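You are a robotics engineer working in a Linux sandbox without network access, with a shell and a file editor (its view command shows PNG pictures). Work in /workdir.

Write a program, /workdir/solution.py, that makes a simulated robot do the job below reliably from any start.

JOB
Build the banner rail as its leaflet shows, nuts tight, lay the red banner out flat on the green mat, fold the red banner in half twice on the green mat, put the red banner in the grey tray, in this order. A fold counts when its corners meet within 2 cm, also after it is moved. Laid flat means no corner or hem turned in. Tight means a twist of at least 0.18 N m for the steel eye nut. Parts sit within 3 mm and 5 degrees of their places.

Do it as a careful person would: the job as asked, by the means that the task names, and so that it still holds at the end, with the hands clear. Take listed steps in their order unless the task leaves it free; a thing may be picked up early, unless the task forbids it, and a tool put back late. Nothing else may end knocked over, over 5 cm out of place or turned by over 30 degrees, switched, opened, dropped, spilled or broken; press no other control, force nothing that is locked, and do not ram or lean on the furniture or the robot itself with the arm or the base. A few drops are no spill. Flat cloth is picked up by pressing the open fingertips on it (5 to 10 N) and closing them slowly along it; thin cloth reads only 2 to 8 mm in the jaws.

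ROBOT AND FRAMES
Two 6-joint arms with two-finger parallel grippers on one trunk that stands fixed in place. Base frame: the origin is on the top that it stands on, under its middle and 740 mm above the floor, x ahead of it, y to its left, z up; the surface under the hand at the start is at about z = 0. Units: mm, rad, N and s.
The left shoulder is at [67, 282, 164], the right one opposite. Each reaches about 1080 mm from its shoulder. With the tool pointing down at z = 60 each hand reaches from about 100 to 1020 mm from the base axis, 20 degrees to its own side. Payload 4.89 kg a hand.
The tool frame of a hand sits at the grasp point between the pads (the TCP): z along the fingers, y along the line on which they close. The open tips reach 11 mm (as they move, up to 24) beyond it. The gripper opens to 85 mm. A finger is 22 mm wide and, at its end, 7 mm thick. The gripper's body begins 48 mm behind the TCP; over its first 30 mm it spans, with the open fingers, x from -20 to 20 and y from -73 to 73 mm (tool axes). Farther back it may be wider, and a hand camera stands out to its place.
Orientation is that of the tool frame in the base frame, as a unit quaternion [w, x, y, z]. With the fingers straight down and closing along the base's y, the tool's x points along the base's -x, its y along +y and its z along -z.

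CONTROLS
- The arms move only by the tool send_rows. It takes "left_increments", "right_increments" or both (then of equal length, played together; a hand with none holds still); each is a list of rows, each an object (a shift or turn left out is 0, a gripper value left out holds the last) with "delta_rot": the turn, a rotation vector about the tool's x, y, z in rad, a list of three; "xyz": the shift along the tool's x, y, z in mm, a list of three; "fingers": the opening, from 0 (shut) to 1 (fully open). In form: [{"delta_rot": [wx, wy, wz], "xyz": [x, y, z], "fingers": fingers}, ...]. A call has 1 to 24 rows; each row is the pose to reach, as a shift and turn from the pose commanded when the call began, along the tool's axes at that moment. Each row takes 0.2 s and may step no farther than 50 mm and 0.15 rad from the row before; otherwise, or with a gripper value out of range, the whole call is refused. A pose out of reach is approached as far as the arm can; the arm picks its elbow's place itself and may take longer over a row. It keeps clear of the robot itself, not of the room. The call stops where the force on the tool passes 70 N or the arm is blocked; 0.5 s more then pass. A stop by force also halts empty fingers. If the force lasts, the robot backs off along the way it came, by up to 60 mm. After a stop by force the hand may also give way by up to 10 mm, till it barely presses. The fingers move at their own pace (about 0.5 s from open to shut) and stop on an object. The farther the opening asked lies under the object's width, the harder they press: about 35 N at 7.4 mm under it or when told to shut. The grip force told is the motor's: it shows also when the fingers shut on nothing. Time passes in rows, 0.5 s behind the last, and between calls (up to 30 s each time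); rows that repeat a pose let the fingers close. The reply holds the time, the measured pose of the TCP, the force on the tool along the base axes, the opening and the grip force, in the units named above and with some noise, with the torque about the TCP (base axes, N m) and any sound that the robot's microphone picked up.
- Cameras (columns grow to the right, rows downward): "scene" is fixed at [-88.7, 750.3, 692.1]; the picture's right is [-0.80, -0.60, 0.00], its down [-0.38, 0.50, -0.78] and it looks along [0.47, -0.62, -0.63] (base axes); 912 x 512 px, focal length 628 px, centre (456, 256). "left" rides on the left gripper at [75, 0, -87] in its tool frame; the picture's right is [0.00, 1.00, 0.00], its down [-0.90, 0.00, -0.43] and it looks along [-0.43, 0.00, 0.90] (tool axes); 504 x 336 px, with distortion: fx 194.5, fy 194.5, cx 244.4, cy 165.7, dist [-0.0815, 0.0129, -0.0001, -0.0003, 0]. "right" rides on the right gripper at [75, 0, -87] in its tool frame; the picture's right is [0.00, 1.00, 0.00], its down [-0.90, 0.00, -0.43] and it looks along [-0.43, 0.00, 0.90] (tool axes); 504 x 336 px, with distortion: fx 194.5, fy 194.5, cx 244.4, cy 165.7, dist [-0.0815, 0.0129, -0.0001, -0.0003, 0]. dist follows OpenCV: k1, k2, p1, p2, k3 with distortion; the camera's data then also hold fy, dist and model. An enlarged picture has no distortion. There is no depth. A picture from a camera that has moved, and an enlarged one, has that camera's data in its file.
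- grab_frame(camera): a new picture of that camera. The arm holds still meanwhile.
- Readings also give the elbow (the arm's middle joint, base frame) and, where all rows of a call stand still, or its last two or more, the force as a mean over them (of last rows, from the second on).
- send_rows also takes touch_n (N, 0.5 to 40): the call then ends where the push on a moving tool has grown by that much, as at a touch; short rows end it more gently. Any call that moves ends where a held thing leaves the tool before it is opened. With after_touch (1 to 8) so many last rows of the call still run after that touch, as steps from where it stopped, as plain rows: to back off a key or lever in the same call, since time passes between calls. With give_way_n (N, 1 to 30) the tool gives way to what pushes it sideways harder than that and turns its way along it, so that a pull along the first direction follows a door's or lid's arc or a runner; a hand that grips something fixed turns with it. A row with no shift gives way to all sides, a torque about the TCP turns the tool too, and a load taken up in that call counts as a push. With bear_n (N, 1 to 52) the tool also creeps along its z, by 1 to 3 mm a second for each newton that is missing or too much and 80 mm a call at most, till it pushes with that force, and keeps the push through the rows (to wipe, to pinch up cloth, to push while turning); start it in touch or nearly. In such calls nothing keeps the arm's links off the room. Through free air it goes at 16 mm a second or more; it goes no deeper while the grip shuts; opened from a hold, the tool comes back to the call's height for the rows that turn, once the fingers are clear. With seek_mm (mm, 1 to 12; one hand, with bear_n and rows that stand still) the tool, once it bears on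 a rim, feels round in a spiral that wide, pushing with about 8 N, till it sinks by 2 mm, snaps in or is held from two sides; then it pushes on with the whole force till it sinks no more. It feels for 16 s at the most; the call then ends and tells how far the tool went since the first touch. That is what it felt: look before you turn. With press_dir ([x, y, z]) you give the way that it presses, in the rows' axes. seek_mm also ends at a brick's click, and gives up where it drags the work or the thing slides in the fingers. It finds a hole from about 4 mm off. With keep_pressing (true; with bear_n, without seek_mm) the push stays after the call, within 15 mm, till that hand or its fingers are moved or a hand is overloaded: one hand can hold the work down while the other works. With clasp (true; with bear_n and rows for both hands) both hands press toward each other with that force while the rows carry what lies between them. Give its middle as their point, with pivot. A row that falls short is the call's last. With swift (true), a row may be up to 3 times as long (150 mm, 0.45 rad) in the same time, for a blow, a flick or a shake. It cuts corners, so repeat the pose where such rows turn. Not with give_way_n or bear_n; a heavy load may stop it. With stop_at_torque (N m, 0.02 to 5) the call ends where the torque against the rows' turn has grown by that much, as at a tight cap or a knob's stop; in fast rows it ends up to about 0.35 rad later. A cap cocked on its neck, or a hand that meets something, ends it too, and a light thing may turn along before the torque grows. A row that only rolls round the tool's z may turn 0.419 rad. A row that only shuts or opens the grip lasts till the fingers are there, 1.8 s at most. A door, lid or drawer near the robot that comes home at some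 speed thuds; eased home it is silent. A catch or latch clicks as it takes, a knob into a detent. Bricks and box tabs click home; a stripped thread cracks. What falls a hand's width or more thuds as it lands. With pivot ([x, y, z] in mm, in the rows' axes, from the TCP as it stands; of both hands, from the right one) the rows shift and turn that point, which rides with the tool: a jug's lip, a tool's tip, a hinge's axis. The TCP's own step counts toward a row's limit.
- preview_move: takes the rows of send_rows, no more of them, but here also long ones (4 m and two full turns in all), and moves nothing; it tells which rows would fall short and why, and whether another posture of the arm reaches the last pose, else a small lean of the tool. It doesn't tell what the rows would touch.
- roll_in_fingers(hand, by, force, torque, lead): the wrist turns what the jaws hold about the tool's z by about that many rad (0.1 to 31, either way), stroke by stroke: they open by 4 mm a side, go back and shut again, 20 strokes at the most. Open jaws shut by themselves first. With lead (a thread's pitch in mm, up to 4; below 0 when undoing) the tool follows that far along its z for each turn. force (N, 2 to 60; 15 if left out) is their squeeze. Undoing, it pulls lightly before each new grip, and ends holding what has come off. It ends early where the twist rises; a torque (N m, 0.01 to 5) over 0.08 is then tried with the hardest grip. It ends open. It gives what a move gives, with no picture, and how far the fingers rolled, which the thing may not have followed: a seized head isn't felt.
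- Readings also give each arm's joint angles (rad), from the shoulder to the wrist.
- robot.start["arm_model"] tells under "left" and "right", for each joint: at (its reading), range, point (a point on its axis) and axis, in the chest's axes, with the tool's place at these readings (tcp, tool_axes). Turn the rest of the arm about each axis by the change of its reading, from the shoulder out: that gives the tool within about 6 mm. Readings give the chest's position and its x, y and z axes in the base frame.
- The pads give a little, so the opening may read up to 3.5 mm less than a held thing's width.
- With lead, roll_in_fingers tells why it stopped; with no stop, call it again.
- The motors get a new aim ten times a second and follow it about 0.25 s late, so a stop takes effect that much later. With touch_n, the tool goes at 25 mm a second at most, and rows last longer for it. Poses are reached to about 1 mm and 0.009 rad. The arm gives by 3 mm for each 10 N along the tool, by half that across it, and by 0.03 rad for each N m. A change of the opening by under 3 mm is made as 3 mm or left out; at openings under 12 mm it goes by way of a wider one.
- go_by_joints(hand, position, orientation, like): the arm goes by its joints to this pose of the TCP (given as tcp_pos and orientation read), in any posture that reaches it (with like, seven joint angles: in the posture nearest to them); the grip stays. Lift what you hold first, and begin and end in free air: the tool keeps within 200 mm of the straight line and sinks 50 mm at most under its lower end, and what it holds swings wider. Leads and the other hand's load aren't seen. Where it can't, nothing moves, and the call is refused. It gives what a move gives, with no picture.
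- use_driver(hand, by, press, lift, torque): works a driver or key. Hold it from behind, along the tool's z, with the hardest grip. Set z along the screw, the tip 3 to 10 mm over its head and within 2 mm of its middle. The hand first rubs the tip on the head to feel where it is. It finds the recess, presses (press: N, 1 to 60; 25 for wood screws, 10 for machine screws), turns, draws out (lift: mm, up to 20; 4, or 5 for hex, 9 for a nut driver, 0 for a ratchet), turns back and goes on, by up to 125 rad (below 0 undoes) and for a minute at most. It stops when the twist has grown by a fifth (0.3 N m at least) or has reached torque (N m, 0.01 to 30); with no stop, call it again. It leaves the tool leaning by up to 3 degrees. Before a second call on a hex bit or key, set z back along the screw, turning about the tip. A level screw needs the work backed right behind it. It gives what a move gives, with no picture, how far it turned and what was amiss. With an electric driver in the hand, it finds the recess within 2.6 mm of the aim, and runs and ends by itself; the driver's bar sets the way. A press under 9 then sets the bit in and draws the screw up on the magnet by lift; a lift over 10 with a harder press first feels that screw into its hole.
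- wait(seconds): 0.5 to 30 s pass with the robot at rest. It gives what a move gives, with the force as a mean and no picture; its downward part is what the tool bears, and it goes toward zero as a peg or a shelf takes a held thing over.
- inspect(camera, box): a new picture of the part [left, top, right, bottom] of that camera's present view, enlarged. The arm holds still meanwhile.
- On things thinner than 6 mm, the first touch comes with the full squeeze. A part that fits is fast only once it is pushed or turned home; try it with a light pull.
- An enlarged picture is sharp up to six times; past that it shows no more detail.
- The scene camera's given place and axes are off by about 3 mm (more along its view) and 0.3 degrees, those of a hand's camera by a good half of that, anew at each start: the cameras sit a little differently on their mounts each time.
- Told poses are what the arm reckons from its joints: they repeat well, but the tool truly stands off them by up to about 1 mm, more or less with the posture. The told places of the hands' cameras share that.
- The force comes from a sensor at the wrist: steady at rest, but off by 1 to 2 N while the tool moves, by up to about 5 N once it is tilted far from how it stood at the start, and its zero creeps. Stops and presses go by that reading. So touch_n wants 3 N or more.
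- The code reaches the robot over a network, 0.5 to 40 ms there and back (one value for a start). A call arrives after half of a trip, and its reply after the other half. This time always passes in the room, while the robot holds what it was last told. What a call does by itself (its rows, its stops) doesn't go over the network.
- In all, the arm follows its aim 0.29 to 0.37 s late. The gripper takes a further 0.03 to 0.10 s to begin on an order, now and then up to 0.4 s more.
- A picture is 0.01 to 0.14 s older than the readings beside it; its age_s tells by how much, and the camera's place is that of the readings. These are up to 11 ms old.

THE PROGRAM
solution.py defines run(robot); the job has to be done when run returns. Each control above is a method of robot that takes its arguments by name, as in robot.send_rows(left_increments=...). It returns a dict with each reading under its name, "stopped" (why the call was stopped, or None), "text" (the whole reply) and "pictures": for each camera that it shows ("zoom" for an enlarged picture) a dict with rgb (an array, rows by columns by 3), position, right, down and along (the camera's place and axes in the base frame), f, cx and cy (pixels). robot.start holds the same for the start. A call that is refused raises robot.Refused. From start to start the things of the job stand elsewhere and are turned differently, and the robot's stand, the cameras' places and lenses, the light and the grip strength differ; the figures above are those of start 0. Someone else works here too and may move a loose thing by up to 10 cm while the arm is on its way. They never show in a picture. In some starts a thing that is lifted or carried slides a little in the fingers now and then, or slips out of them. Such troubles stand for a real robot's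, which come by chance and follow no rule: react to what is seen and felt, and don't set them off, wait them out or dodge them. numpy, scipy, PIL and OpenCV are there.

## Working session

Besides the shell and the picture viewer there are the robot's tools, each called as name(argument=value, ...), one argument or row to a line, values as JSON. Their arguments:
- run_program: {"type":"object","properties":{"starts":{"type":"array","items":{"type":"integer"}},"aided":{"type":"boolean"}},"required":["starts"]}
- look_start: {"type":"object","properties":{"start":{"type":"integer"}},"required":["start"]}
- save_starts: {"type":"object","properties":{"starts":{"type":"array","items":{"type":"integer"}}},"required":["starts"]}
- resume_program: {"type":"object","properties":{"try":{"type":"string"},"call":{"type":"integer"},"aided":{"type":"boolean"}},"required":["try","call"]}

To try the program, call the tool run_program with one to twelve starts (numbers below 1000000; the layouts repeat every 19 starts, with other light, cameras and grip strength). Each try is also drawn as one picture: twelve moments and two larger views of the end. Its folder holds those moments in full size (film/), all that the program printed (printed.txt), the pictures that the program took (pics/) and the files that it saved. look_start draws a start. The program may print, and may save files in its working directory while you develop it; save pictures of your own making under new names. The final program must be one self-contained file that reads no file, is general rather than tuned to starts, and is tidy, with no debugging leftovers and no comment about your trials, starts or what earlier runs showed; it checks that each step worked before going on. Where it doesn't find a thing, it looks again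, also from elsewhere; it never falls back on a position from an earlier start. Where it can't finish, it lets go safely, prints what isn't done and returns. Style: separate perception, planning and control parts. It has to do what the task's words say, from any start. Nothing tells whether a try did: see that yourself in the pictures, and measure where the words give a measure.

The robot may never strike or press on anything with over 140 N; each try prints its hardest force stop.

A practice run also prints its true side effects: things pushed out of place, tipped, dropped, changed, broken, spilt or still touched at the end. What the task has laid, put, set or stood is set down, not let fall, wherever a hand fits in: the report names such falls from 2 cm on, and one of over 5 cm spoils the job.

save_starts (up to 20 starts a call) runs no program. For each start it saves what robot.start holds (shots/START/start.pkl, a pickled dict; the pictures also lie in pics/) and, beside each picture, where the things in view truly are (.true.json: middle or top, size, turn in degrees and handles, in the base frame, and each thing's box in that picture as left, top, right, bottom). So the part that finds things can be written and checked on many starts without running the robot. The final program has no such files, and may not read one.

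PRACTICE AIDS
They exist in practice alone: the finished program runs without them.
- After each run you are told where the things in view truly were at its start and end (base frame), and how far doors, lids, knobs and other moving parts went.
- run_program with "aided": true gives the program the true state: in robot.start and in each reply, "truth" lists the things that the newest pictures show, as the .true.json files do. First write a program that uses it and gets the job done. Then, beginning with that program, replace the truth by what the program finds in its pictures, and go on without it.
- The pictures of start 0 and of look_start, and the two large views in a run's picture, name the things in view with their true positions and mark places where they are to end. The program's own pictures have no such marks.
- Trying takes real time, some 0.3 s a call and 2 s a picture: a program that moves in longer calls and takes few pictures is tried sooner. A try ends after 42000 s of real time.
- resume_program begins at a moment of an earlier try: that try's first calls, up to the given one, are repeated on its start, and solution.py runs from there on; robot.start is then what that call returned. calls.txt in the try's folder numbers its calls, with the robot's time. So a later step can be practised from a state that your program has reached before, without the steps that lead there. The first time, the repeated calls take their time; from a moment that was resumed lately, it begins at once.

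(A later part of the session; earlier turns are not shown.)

View /workdir/view/a.png

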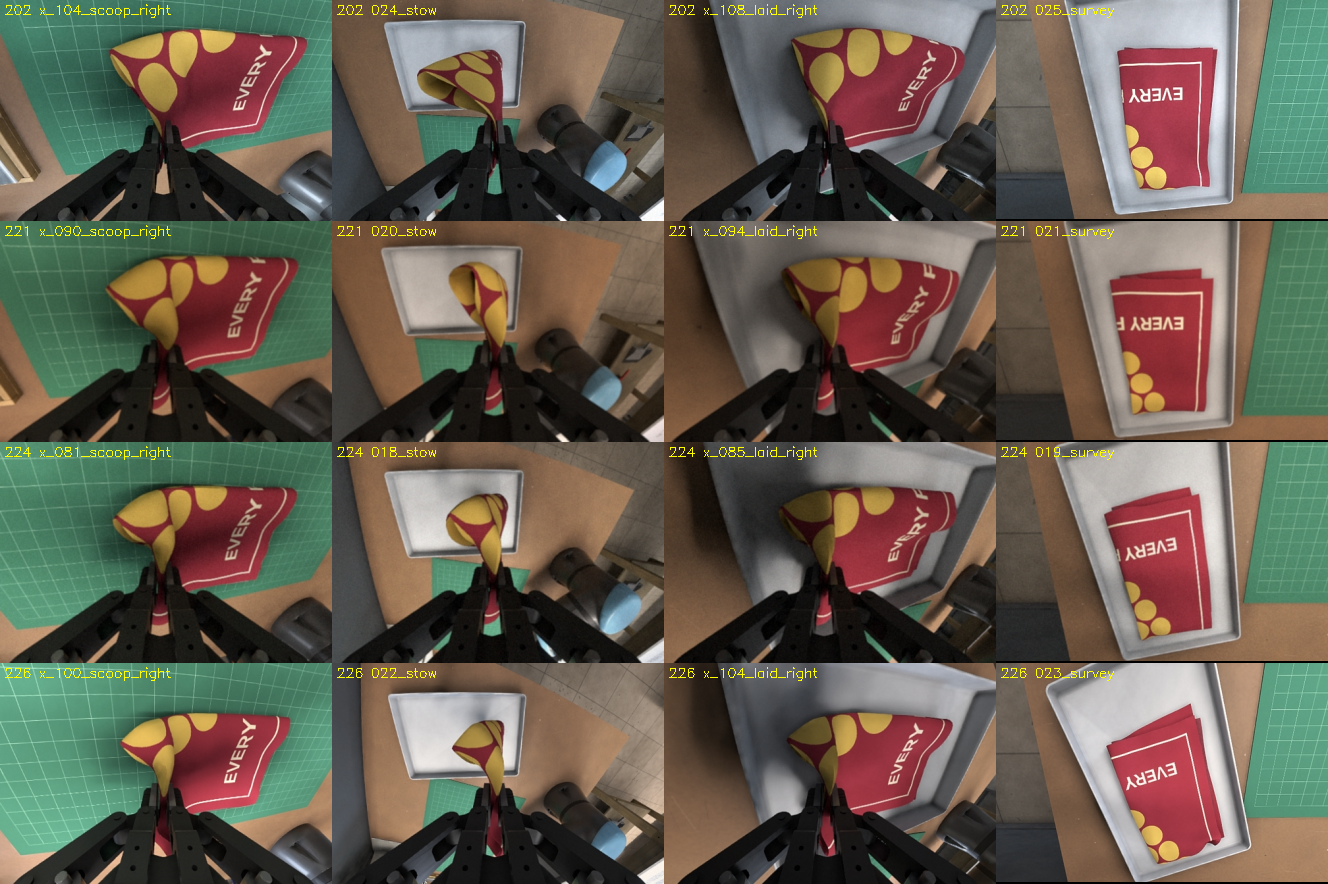

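```bash
cd /workdir; wc -l src/*.py; cat dev/build.sh; ls dev; cat src/70_cloth.py
```

```text
   121 src/10_geometry.py
   232 src/20_vision.py
    98 src/22_shapes.py
   141 src/24_find.py
   227 src/30_banner.py
   119 src/40_grasps.py
   351 src/45_pinches.py
   138 src/50_arms.py
   101 src/52_eyes.py
   420 src/60_rail.py
   569 src/70_cloth.py
    32 src/80_run.py
  2549 total
#!/bin/sh
cd /workdir; extra=""; for n in "$@"; do extra="$extra dev/$n.py"; done
cat src/*.py dev/hooks.py $extra > solution.py && python -c "import ast;ast.parse(open('solution.py').read())"
an1.py
an10.py
an11.py
an12.py
an13.py
an14.py
an15.py
an16.py
an2.py
an3.py
an4.py
an5.py
an6.py
an7.py
an8.py
an9.py
base0.py
bg.sh
build.sh
c1.py
c2.py
c3.py
c4.py
c5.py
cl.py
cu.py
devlib.py
e2.py
e3.py
e4.py
e5.py
e6.py
e7.py
e8.py
e9.py
f1.py
f2.py
f3.py
f4.py
fv.py
g1.py
g2.py
g3.py
g4.py
g5.py
g6.py
g7.py
glib.py
gm.sh
hooks.py
hp.py
lib.py
mk.sh
mock.py
pk.py
pv.py
r1.py
r2.py
sc.py
sheet.py
sim.py
st.py
sv.py
sv2.py
t1.py
t2.py
t3.py
t4.py
t5.py
t6.py
t7.py
t8.py
t9.py
tc1.py
tm.py
tr.py
tt1.py
tt2.py
v1.py
v2.py
v3.py

# ======================================================================================
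# Control: handling cloth
# ======================================================================================

SURVEY_HALF = vec(200, 340)
LOOKOUTS = ((400, -480), (250, -100), (480, 100))


class Fingers:
    """Looks at the banner, pinches it up, carries it, lets it go and slides it."""

    def __init__(self, arms, eyes, scene):
        self.arms, self.eyes, self.scene = arms, eyes, scene

    def standby(self, hand):
        return at_height(on_mat(self.scene.mat, 30, SIDE[hand] * 440), 280), tool(ahead_of(self.scene.mat))

    def look_over(self, xy, height=370.0):
        """Takes the right hand high above a place, and the left one out of its way."""
        arms, mat = self.arms, self.scene.mat
        away = xy - ARM_BASE["right"]
        xy = ARM_BASE["right"] + unit(away) * np.clip(norm(away), 290, 750)
        if arms.position("left")[1] < xy[1] + 120 or norm(arms.position("left") - arms.position("right")) < 300:
            aside = aloft("right", at_height(on_mat(mat, -60, -190), 230), ahead_of(mat))
            arms.travel({"left": self.standby("left"), "right": aside}, 140, opening=44)
        arms.travel({"left": self.standby("left"), "right": (at_height(xy, height), tool(ahead_of(mat)))}, 140, opening=44)

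    def survey(self):
        """The banner as the right hand sees it from above."""
        mat = self.scene.mat
        self.look_over(on_mat(mat, -20, 0))
        cloth = find_cloth(self.eyes.area("right", mat.xy, SURVEY_HALF), mat, mat.xy, SURVEY_HALF)
        if cloth and not cloth.cut_off:
            return cloth
        for lookout in (None,) + LOOKOUTS:
            if lookout:
                self.look_over(vec(*lookout))
            cloth = find_cloth(self.eyes.whole("right"), mat, mat.xy, vec(400, 700), 2.5)
            if cloth:
                self.look_over(vec(cloth.centre[0] + 30, min(cloth.centre[1], mat.xy[1] + 120)))
                return find_cloth(self.eyes.area("right", cloth.centre, 290), mat, cloth.centre, 290) or cloth
        raise Failed("the banner is not to be seen")

    def tips(self, hand):
        position, axes = self.arms.aim[hand]
        return position + TIP_REACH * axes[:, 2]

    def holds(self, hand):
        return self.arms.width(hand) > 0.4

    def carry(self, stages, **options):
        """Follows stages with cloth in the hands that they name."""
        self.arms.follow(stages, **options)
        for hand in HANDS:
            goals = [stage[hand][0] for stage in stages if hand in stage]
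            if goals and not self.holds(hand):
                raise Mishap(f"the banner slipped out of the {hand} hand")
            if goals:
                self.arms.expect_at(hand, goals[-1], 15.0)

    def rise(self, hands, height, step=30):
        self.arms.follow([{hand: (self.arms.position(hand) + height * UP,) for hand in hands}], step=step)

    def come_over(self, touches, cloth, thickness):
        """Brings the hands over their spots and sees that the cloth, if one is given, lies where it lay."""
        over = {touch.hand: hovering(touch, 76)[:2] for touch in touches}
        idle = other(touches[0].hand)
        if idle not in over and not 0.4 < self.arms.width(idle) < 16:
            over[idle] = self.standby(idle)
        self.arms.travel(over, 130, opening=max(touches[0].opening, 20))
        if cloth:
            self.expect_unmoved(touches[-1], cloth, 1.5 * thickness)

    def come_down(self, touches, cloth, thickness):
        self.come_over(touches, cloth, thickness)
        self.arms.follow([{touch.hand: hovering(touch, thickness) for touch in touches}], step=30)

    def expect_unmoved(self, touch, cloth, slack):
        """Compares what a hand sees round its spot with the cloth as it was seen before."""
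        near = find_cloth(self.eyes.area(touch.hand, touch.spot, 100), self.scene.mat, touch.spot, 100, 2.0)
        if near:
            depths = cloth.depth(near.plan.xy[near.plan.seen])
            if np.mean(np.where(near.mask[near.plan.seen], depths < -slack, depths > slack)) < 0.06:
                return
        raise Mishap("the banner is no longer where it was seen")

    def press(self, strokes, force, gap):
        """Presses on the cloth, gap below the fingertips, and runs {hand: [(level shift, opening)]} on it."""
        tracks = {}
        for hand, stroke in strokes.items():
            position, axes = self.arms.aim[hand]
            tracks[hand] = [(position, axes, None)] * (3 + math.ceil(gap / 3)) + [
                (position + at_height(shift, 0), axes, opening) for shift, opening in stroke]
        self.arms.play(tracks, bear_n=force)

    def pinch(self, pinches, cloth, thickness):
        """Pinches the cloth up a little; puts it back and says so if a hand has nothing."""
        self.come_down(pinches, cloth, thickness)
        count = max(3, round(pinches[0].opening / 15))
        strokes = {pinch.hand: [(pinch.inward * share * pinch.drift * pinch.opening / 2, pinch.opening * (1 - share))
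                                for share in [*np.arange(1, count + 1) / count, 1]] for pinch in pinches}
        self.press(strokes, 7.0, thickness)
        self.rise(strokes, 25, 13)
        caught = all(map(self.holds, strokes))
        if not caught:
            self.rise(strokes, -20, 20)
            self.unpinch(pinches)
        return caught

    def inner_share(self, pinch, unloaded):
        """How much of the push the inner finger bears, from the force and torque that are felt without it."""
        force, torque = self.arms.force(pinch.hand) - unloaded[0], self.arms.torque(pinch.hand) - unloaded[1]
        moment = -1000 * torque[:2] @ across(pinch.inward) - finger_reach(pinch.opening) * force[:2] @ pinch.inward
        return 0.5 + moment / max(force[2], 1.0) / (pinch.opening + 7)

    def scoop(self, pinch, cloth, force):
        """The inner finger holds all layers down, while the outer one runs on the mat and shoves their edge up."""
        arms, hand, step = self.arms, pinch.hand, 3.0

        def astride(opening):
            return leaned(pinch.axes, heading(-pinch.inward), min(step / (opening + 7), 0.2))

        self.come_down([pinch], cloth, 22)
        arms.move(hand, None, astride(pinch.opening))
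        unloaded = arms.force(hand), arms.torque(hand)
        self.press({hand: []}, force, 22)
        for _ in range(5):
            share = self.inner_share(pinch, unloaded)
            if 0.25 < share < 0.7:
                break
            step += np.clip(2 * (share - 0.5), -0.9, 0.9)
            arms.play({hand: [(arms.aim[hand][0], astride(pinch.opening), None)] * 4}, bear_n=force)
        arms.play({hand: [(arms.aim[hand][0] + at_height(pinch.inward, 0) * (pinch.opening - opening) / 2, astride(opening), opening)
                          for opening in [*np.linspace(pinch.opening, 0, 7)[1:], 0]]}, bear_n=force)
        self.rise([hand], 25, 13)

    def unpinch(self, pinches, extra=0.0):
        """Sets the fingertips down and spreads the ridge between them, the outer one going further by extra."""
        self.press({pinch.hand: [(-pinch.inward * share * (pinch.drift * pinch.opening / 2 + extra), pinch.opening * share)
                                 for share in (1 / 3, 2 / 3, 1, 1)] for pinch in pinches}, 5.0, 6.0)
        self.rise([pinch.hand for pinch in pinches], 60)

    def draw_off(self, stage):
        """Eases the jaws and takes them off the cloth by way of a stage, which lays the held ridge down."""
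        halfway = {hand: ((self.arms.aim[hand][0] + position) / 2, axes) for hand, (position, axes) in stage.items()}
        self.arms.follow([{hand: (None, None, 18) for hand in stage}, halfway,
                          {hand: (*pose, 38) for hand, pose in stage.items()}, {},
                          {hand: (position + 50 * UP,) for hand, (position, _) in stage.items()}], step=25)

    def back_off(self, hand):
        """Eases the jaws and backs them straight off the cloth, which leaves the held ridge standing."""
        tips, axes = self.tips(hand), self.arms.aim[hand][1]
        self.arms.follow([{hand: (*in_reach(hand, tips + rise * UP - back * axes[:, 2], axes), opening), "rows": 2}
                          for rise, back, opening in ((3, 0, 16), (3, 45, 16), (45, 45, 38))])

    def slide(self, slides, cloth=None):
        """Presses on the banner and moves it over the mat."""
        self.come_down(slides, cloth, 6.0)
        count = int(np.clip(math.ceil(max(norm(slide.shift) for slide in slides) / 12), 2, 18))
        self.press({slide.hand: [(slide.shift * k / count, None) for k in range(1, count + 1)] for slide in slides}, 8.0, 6.0)
        self.rise([slide.hand for slide in slides], 40)

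    def wipe(self, wipes, cloth):
        """Runs the shut fingertips just clear of the cloth, which tips over what stands up, and presses at the end."""
        self.come_over(wipes, cloth, 6.0)
        self.arms.follow([{wipe.hand: hovering(wipe._replace(spot=wipe.spot + share * wipe.shift), gap) for wipe in wipes}
                          for share, gap in ((0, 5), (0.24, 4.5), (0.44, 8), (0.76, 7), (1, 4))], step=25)
        self.press({wipe.hand: [] for wipe in wipes}, 8.0, 4.0)
        self.arms.follow([{wipe.hand: (self.arms.position(wipe.hand) + height * UP, None, opening) for wipe in wipes}
                          for height, opening in ((20, 0), (50, 30))])

    def recover(self):
        """After a mishap: lays what is still held on the mat, and draws the hands up and out."""
        arms, mat = self.arms, self.scene.mat
        holding = [hand for hand in HANDS if 0.4 < arms.width(hand) < 16]
        if holding:
            spread = 130 if len(holding) > 1 else 190
            yaws = {hand: split_yaw(arms.aim[hand][1])[0] for hand in holding}
            lift = {hand: aloft(hand, at_height(self.tips(hand), max(self.tips(hand)[2], 110)), yaws[hand]) for hand in holding}
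            over, down = ({hand: aloft(hand, at_height(on_mat(mat, 30, SIDE[hand] * spread), height), yaws[hand])
                           for hand in holding} for height in (110, 22))
            arms.follow([lift, over, down], step=40)
        arms.follow([{hand: (None, None, 44) for hand in HANDS}])
        clear = {}
        for hand in HANDS:
            position = arms.position(hand)
            away = position[:2] - ARM_BASE[hand]
            clear[hand] = (at_height(ARM_BASE[hand] + unit(away) * max(norm(away), 270), max(position[2], 130)),)
        arms.follow([clear])


class Spreader:
    """Opens the banner.

    Hung from one corner it trails the opposite one. Laid by these two it shows a third, which has a
    long hem in common with the first; laid by that hem it opens. What is left is slid out.
    """

    def __init__(self, arms, eyes, scene, fingers):
        self.arms, self.eyes, self.scene, self.fingers = arms, eyes, scene, fingers
        self.misses, self.hem_lays, self.held_side = 0, 0, 0.0
        self.pulled_side = self.bunch = None
        self.tried = []  # what was done to the open banner since it was last laid

    def improve(self, sheet):
        """Takes one step toward a flat banner."""
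        if not (sheet.is_open() and self.smooth(sheet) or self.by_hem(sheet)):
            self.by_corners(sheet.cloth)

    def smooth(self, sheet):
        """Wipes the tips down, then pulls out slack and opens corners by turns; tells whether there is hope in it."""
        tried, index = self.tried, int(np.argmax(sheet.gaps))
        if "wipe" not in tried:
            for count, wipes in enumerate(corner_wipes(sheet, self.scene)):
                self.fingers.wipe(wipes, None if count else sheet.cloth)
            tried.append("wipe")
            return True
        if not sheet.lies_on(self.scene.mat, 8):
            slides = placing_slides(sheet, self.scene) if tried.count("place") < 3 else None
            if slides:
                tried.append("place")
                self.fingers.slide(slides, sheet.cloth)
            return bool(slides)
        wide = sheet.gaps[index] > 2.4 * EAR_GAP
        if sheet.gaps[index] >= EAR_GAP and (tried[-1] == "stretch" or wide and tried[-1] != "scrape"):
            moves = scrape_slides(sheet, index, self.scene) if tried.count("scrape") < 2 else None
            if moves:
                tried.append("scrape")
                self.fingers.slide(moves[0], sheet.cloth)
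                self.fingers.slide(moves[1])
                return True
            if wide:
                return False
        self.pulled_side, slides = stretch_slides(sheet, self.scene, self.pulled_side)
        if not slides or tried.count("stretch") >= 4:
            return False
        tried.append("stretch")
        self.fingers.slide(slides, sheet.cloth)
        return True

    def pinch(self, pinches, cloth, thickness):
        caught = self.fingers.pinch(pinches, cloth, thickness)
        self.misses = 0 if caught else self.misses + 1
        if not caught:
            raise Mishap("the fingers did not get the banner")

    def by_hem(self, sheet):
        """Lays the banner by the ends of a long hem; tells whether it had one worth taking."""
        cloth = sheet.cloth
        if self.misses > 1 or self.hem_lays >= (3 if cloth.area > 0.85 * BANNER_SIZE.prod() else 1):
            return False
        for a, b, side in sorted(long_hems(cloth, self.scene.mat), key=lambda hem: (2 * self.held_side + 1) * hem[2]):
            pinches = [leg_pinch(hand, cloth, tip, [leg_toward(tip, partner.xy, 0.9)], self.scene, 6 * self.misses)
                       for hand, tip, partner in (("left", a, b), ("right", b, a))]
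            if all(pinches) and (side != self.held_side or cloth.area > 0.9 * BANNER_SIZE.prod()):
                self.pinch(pinches, cloth, 7)
                self.hem_lays += 1
                self.lay_by_hem(pinches, side)
                return True
< truncated lines 359-386 >
...nt

    def fetch_back(self, cloth):
        """Has the left hand take a banner that lies beyond the right one's reach; it is then laid on the mat."""
        pinch = heap_pinch("left", cloth, self.scene)
        if pinch is None:
            raise Failed("the banner lies out of reach")
        self.pinch([pinch], cloth, 14)
        raise Mishap("the banner lay beyond the right hand's reach")

    def draw_out(self, pinch, middle):
        """Lifts the banner until it hangs free, and draws it along the mat as it comes down."""
        mat = self.scene.mat
        change, top = pinch.turn_to_partner(mat), on_mat(mat, 0, 220)
        stages = [{"right": aloft("right", at_height(xy, height), pinch.yaw - change * share)}
                  for xy, height, share in ((middle, 200, 2 / 3), ((middle + top) / 2, 400, 1 / 3), (top, 490, 0))]
        self.fingers.carry(stages[:2] + [{**stages[2], "rows": 5}, {"rows": 3}], step=60, swing=0.3)
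        self.fingers.carry([{"right": aloft("right", at_height(on_mat(mat, 0, left), height), pinch.yaw)}
                            for left, height in ((195, 470), (-30, 270), (-240, 75))], step=45)

    def let_go_of(self, pinch):
        self.arms.follow([{"right": aloft("right", at_height(self.fingers.tips("right"), 18), pinch.yaw)},
                          {"right": (None, None, 44), "rows": 2}], step=30)

    def look_from_left(self, middle, half):
        mat = self.scene.mat
        self.arms.travel({"left": (at_height(on_mat(mat, -25, 120), 310), tool(ahead_of(mat)))}, 200, opening=44)
        if not self.fingers.holds("right"):
            raise Mishap("the banner slipped out of the right hand")
        return find_cloth(self.eyes.area("left", middle, half), mat, middle, half)

    def take_opposite_corner(self):
        """Pinches the trailing end with the left hand."""
        held = self.fingers.tips("right")
        for attempt in range(3):
            cloth = self.look_from_left(on_mat(self.scene.mat, 0, 110), vec(170, 230))
            tips = [tip for tip in (cloth.tips() if cloth else []) if norm(tip.xy - held[:2]) > 270]
            if not tips:
                return None
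            tip = max(tips, key=lambda tip: norm(tip.xy - held[:2]) + 12 * cornerness(tip))
            toward = unit(held[:2] - tip.xy)
            legs = sorted(tip.legs, key=lambda leg: -min(leg.length, 80) - 20 * leg.along @ toward)
            pinch = leg_pinch("left", cloth, tip, legs, self.scene, 6 * attempt)
            if pinch and self.fingers.pinch([pinch], cloth, 9):
                pinch.pull_along(toward)
                return pinch
        return None

    def take_next_corner(self, first, front):
        """Pinches, with the left hand, a corner on top that has a long hem in common with the right hand's."""
        mat, held = self.scene.mat, self.fingers.tips("right")[:2]
        for attempt in range(2):
            cloth = self.look_from_left(on_mat(mat, -10, 40), vec(190, 260))
            tips = [tip for tip in (cloth.tips() if cloth else []) if 330 < norm(tip.xy - held) < 445
                    and (held - tip.xy) @ direction(ahead_of(mat)) > 100 and leg_toward(tip, held, 0.85)]
            tip = max(tips, key=cornerness, default=None)
            if tip is None or cornerness(tip) < 0 or tip.front != front:
                return None
            pinch = leg_pinch("left", cloth, tip, [leg_toward(tip, held, 0.85)], self.scene, 6 * attempt)
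            if pinch and self.fingers.pinch([pinch], cloth, 7):
                first.slant = math.pi / 2 * round(first.slant / (math.pi / 2) + 0.5)
                return pinch
        return None

    def lay_by_hem(self, pinches, side):
        self.held_side, self.tried = side, []
        self.lay(pinches, side, 250, (-165, 140) if side > 0 else (185, -108), 375, 45)
        self.fingers.unpinch(pinches, 20)

    def abreast(self, pinches, ahead, left, gap, height):
        """A stage with both hands side by side over the mat."""
        spots = {hand: on_mat(self.scene.mat, ahead, left + SIDE[hand] * gap / 2) for hand in HANDS}
        return {pinch.hand: aloft(pinch.hand, at_height(spots[pinch.hand], height), pinch.yaw) for pinch in pinches}

    def tauten(self, stage_for, gap, longest):
        """Widens the gap between the hands until the cloth pulls; returns the gap."""
        arms, way = self.arms, at_height(self.scene.mat.basis[0], 0)
        slack = arms.force("right") - arms.force("left")
        while gap < longest:
            pull = (arms.force("right") - arms.force("left") - slack) @ way / 2
            if pull > 0.9:
                return gap - min(10.0, 2 * pull)
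            gap = min(longest, gap + (20 if pull < 0.4 else 10))
            self.fingers.carry([stage_for(gap), {}, {}])
        return gap

    def lay(self, pinches, way, depth, course, longest, left):
        """Lifts the banner by two pinches until it hangs by depth, and draws it over the mat as it comes down."""
        mat, (start, end) = self.scene.mat, course
        tips = {hand: self.fingers.tips(hand) for hand in HANDS}
        gap = min(longest, norm(tips["left"] - tips["right"]))
        changes = {pinch.hand: pinch.turn_to_partner(mat) for pinch in pinches}
        stages = []
        for share, height in ((0.3, 0.5 * depth), (0.65, 0.9 * depth), (1.0, depth + 45)):
            stages.append({})
            for pinch in pinches:
                goal = on_mat(mat, start, left + SIDE[pinch.hand] * gap / 2)
                xy = goal + (1 - share) * (tips[pinch.hand][:2] - goal)
                yaw = pinch.yaw - (1 - share) * changes[pinch.hand]
                stages[-1][pinch.hand] = aloft(pinch.hand, at_height(xy, height), yaw)
        self.fingers.carry(stages + [{"rows": 3}], step=45)
        gap = self.tauten(lambda gap: self.abreast(pinches, start, left, gap, depth + 45), gap, longest)
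        stages = [self.abreast(pinches, start + way * ahead, left, gap - 8 * (height < 50), height)
                  for ahead, height in descent(depth, abs(end - start))]
        last = {"rows": 2}
        for pinch in pinches:
            spot = on_mat(mat, end, left + SIDE[pinch.hand] * (gap / 2 - 20))
            axes = stance(pinch.hand, [spot, spot - pinch.inward * 42], pinch.yaw, pinch.opening, self.scene)
            axes = aloft(pinch.hand, at_height(spot, 0), pinch.yaw)[1] if axes is None else axes
            last[pinch.hand] = by_tips(at_height(spot, MAT_TOP + 7 + 11 * abs(axes[2, 0])), axes)
        self.fingers.carry(stages + [last], step=42)


class Folder:
    """Hangs the banner by its middle and lays it down halved, then turns its far half over onto the near one."""

    def __init__(self, arms, eyes, scene, fingers):
        self.arms, self.eyes, self.scene, self.fingers = arms, eyes, scene, fingers

    def fold(self, sheet):
        """Tells whether the flat banner was in reach."""
        pinches = fold_pinches(sheet, self.scene)
        if pinches:
            self.first_fold(sheet, pinches)
            self.second_fold(self.find_flap())
        return bool(pinches)

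    def held_at(self, pinches, middle, height, tilt):
        """A stage with the held line across the mat and the hands leaning to the left by tilt."""
        mat, line, stage = self.scene.mat, pinches[0].spot - pinches[1].spot, {}
        for pinch in pinches:
            spot = middle + direction(ahead_of(mat)) * SIDE[pinch.hand] * norm(line) / 2
            axes = leaned(turn(UP * wrap(ahead_of(mat) - heading(line))) @ pinch.axes, mat.angle, tilt)
            stage[pinch.hand] = in_reach(pinch.hand, at_height(spot, height), axes)
        return stage

    def first_fold(self, sheet, pinches):
        """Ends with the fold between the arms, and its far end still in the left hand.

        The weave makes hanging cloth lean to one side of its face, so it is drawn along a little aslant.
        """
        mat, fingers = self.scene.mat, self.fingers
        if not fingers.pinch(pinches, sheet.cloth, 6):
            raise Mishap("the fingers did not get the banner")
        slant, left = (1 if sheet.front else -1), np.clip(mat.local(vec(mat.xy[0], 20))[0], 30, 220)
        start, end = on_mat(mat, -30 * slant, left - 275), on_mat(mat, 20 * slant, left)
        fingers.carry([{pinch.hand: (self.arms.aim[pinch.hand][0] + 100 * UP,) for pinch in pinches},
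                       self.held_at(pinches, start, HALF_HANG + 24, 0.3)], step=30)
        stages = [self.held_at(pinches, start + unit(end - start) * ahead, height, tilt)
                  for (ahead, height), tilt in zip(descent(HALF_HANG, norm(end - start)), (0.35, 0.35, 0.35, 0.6))]
        fingers.carry(stages + [self.held_at(pinches, end, 12, 0.6)], step=30)
        fingers.draw_off({"right": self.held_at(pinches, end + 35 * mat.basis[0], 28, 0.6)["right"]})

    def find_flap(self):
        """Looks at the halved banner and sees that its loose hems lie on one another."""
        mat, held = self.scene.mat, self.fingers.tips("left")
        middle = held[:2] - 128 * direction(ahead_of(mat)) - 100 * mat.basis[0]
        self.arms.travel({"right": aloft("right", at_height(middle - 70 * mat.basis[0], 270), ahead_of(mat))}, 140, opening=85)
        cloth = find_cloth(self.eyes.area("right", middle, vec(185, 160)), mat, middle, vec(185, 160))
        sheet = cloth and Sheet(cloth, mat)
        flap = sheet and Flap(sheet.corners[3], sheet.corners[2], held)
        if not (flap and sheet.has_even_hems() and norm(flap.places["left"] - (HALF_HANG, FOLD_INSET)) < 20):
            raise Mishap("the first fold is not even")
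        return flap

    def second_fold(self, flap):
        """Ends with all four corners at the near right, and the first fold at the left."""
        arms, fingers = self.arms, self.fingers
        position, axes = flap.clamping()
        arms.travel({"right": (position - 80 * axes[:, 2], axes)}, 140, opening=85)
        fingers.carry(flap.raising(), step=30)
        self.clamp(position)
        stages = flap.turning()
        fingers.carry(stages[:3], step=25)
        fingers.carry(stages[3:], step=25)
        position, axes = arms.aim["right"]
        fingers.draw_off({"right": (position + 32 * flap.inward + 25 * UP, axes)})
        fingers.back_off("left")

    def clamp(self, position):
        self.arms.follow([{"right": (position,)}] + [{"right": (None, None, opening)} for opening in (65, 45, 28, 12, 0, 0)], step=25)
        if self.arms.width("right") < 1.7:
            self.fingers.back_off("right")
            raise Mishap("the right hand did not get both layers")


class Stower:
    """Hangs the folded banner by its first fold and lays it down along the tray."""

    GRIP, FORCE = (54, 45), 12.0

    def __init__(self, arms, eyes, scene, fingers):
        self.arms, self.eyes, self.scene, self.fingers = arms, eyes, scene, fingers

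    def find_tray(self):
        scene = self.scene
        for guess in [scene.tray or beside(scene.mat)] + [Box(xy, ahead_of(scene.mat), TRAY_SIZE) for xy in LOOKOUTS]:
            self.fingers.look_over(guess.xy + (40, 0), 340)
            scene.tray = find_tray(self.eyes.whole("right"), guess, vec(240, 200))
            if scene.tray:
                return
        raise Failed("the grey tray was not found")

    def stow(self, sheet):
        """Tells whether the folded banner was in reach."""
        fingers, scene = self.fingers, self.scene
        self.find_tray()
        pinch = edge_pinch(sheet, scene, *self.GRIP)
        if pinch is None:
            return False
        fingers.scoop(pinch, sheet.cloth, self.FORCE)
        if not fingers.holds("right"):
            raise Mishap("the fingers did not get the folded banner")
        here, side = fingers.tips("right")[:2], (sheet.cloth.centre - pinch.spot) @ across(pinch.inward)

        def over_tray(along, height, tilt):
            yaw = pinch.yaw + wrap(heading(-scene.tray.basis[0]) - heading(pinch.inward))
            return {"right": in_reach("right", at_height(scene.tray.point(along, side), height),
                                      leaned(tool(yaw), scene.tray.angle, tilt))}

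        fingers.carry([{"right": aloft("right", at_height(here + pinch.inward * run, height), pinch.yaw)}
                       for run, height in ((25, 90), (85, 170), (170, 260))], step=30)
        self.arms.travel(over_tray(-60, 260, 0.1), 260, 40, 0.145)
        scene.tray = find_tray(self.eyes.whole("right"), scene.tray, 120) or scene.tray
        depth = BANNER_SIZE[0] / 2 - pinch.opening + 20
        fingers.carry([over_tray(-135, 250, 0.3), {"rows": 2}]
                      + [over_tray(run - 135, height, 0.35) for run, height in descent(depth, 230)] + [over_tray(95, 18, 0.35)], step=25)
        fingers.draw_off(over_tray(115, 40, 0.35))
        return True

    def survey(self):
        """The banner in the tray, or None if it is not seen there."""
        tray = self.scene.tray
        self.fingers.look_over(tray.xy + (50, 0), 300)
        view = self.eyes.area("right", tray.xy, 200)
        tray = self.scene.tray = find_tray(view, tray, 60) or tray
        cloth = find_cloth(view, Box(tray.xy, tray.angle, TRAY_SIZE - 24), tray.xy, 200, z=TRAY_FLOOR + 5)
        return cloth if cloth and not cloth.cut_off else None


class BannerJob:
    """Looks at the banner again and again, and does what its state calls for."""

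    LEFT_TO_DO = ("laying the banner flat", "folding it", "putting it in the tray")

    def __init__(self, arms, eyes, scene):
        self.scene, self.fingers = scene, Fingers(arms, eyes, scene)
        self.spreader = Spreader(arms, eyes, scene, self.fingers)
        self.folder = Folder(arms, eyes, scene, self.fingers)
        self.stower = Stower(arms, eyes, scene, self.fingers)
        self.stage = 0  # seen so far, in this order: 1 flat, 2 quartered

    def do(self):
        for _ in range(45):
            try:
                if self.step():
                    return
            except Mishap as mishap:
                print("trying again:", mishap)
                self.fingers.recover()
        raise Failed(self.LEFT_TO_DO[self.stage] + " did not succeed")

    def step(self):
        """Tells whether the banner lies folded in the tray afterwards."""
        mat = self.scene.mat
        sheet = Sheet(self.fingers.survey(), mat)
        if sheet.is_quartered() and (self.stage == 2 or self.stage == 1 and sheet.lies_on(mat, 20)):
            self.stage = 2
            if self.stower.stow(sheet):
                return self.is_stowed()
        elif sheet.is_flat() and sheet.lies_on(mat, 8) and self.spreader.tried:
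            self.stage = 1
            if self.folder.fold(sheet):
                return False
        self.stage = 0
        self.spreader.improve(sheet)
        return False

    def is_stowed(self):
        cloth = self.stower.survey()
        sheet = cloth and Sheet(cloth, self.scene.tray)
        return bool(sheet) and sheet.is_quartered() and sheet.lies_on(self.scene.tray, 0)
```

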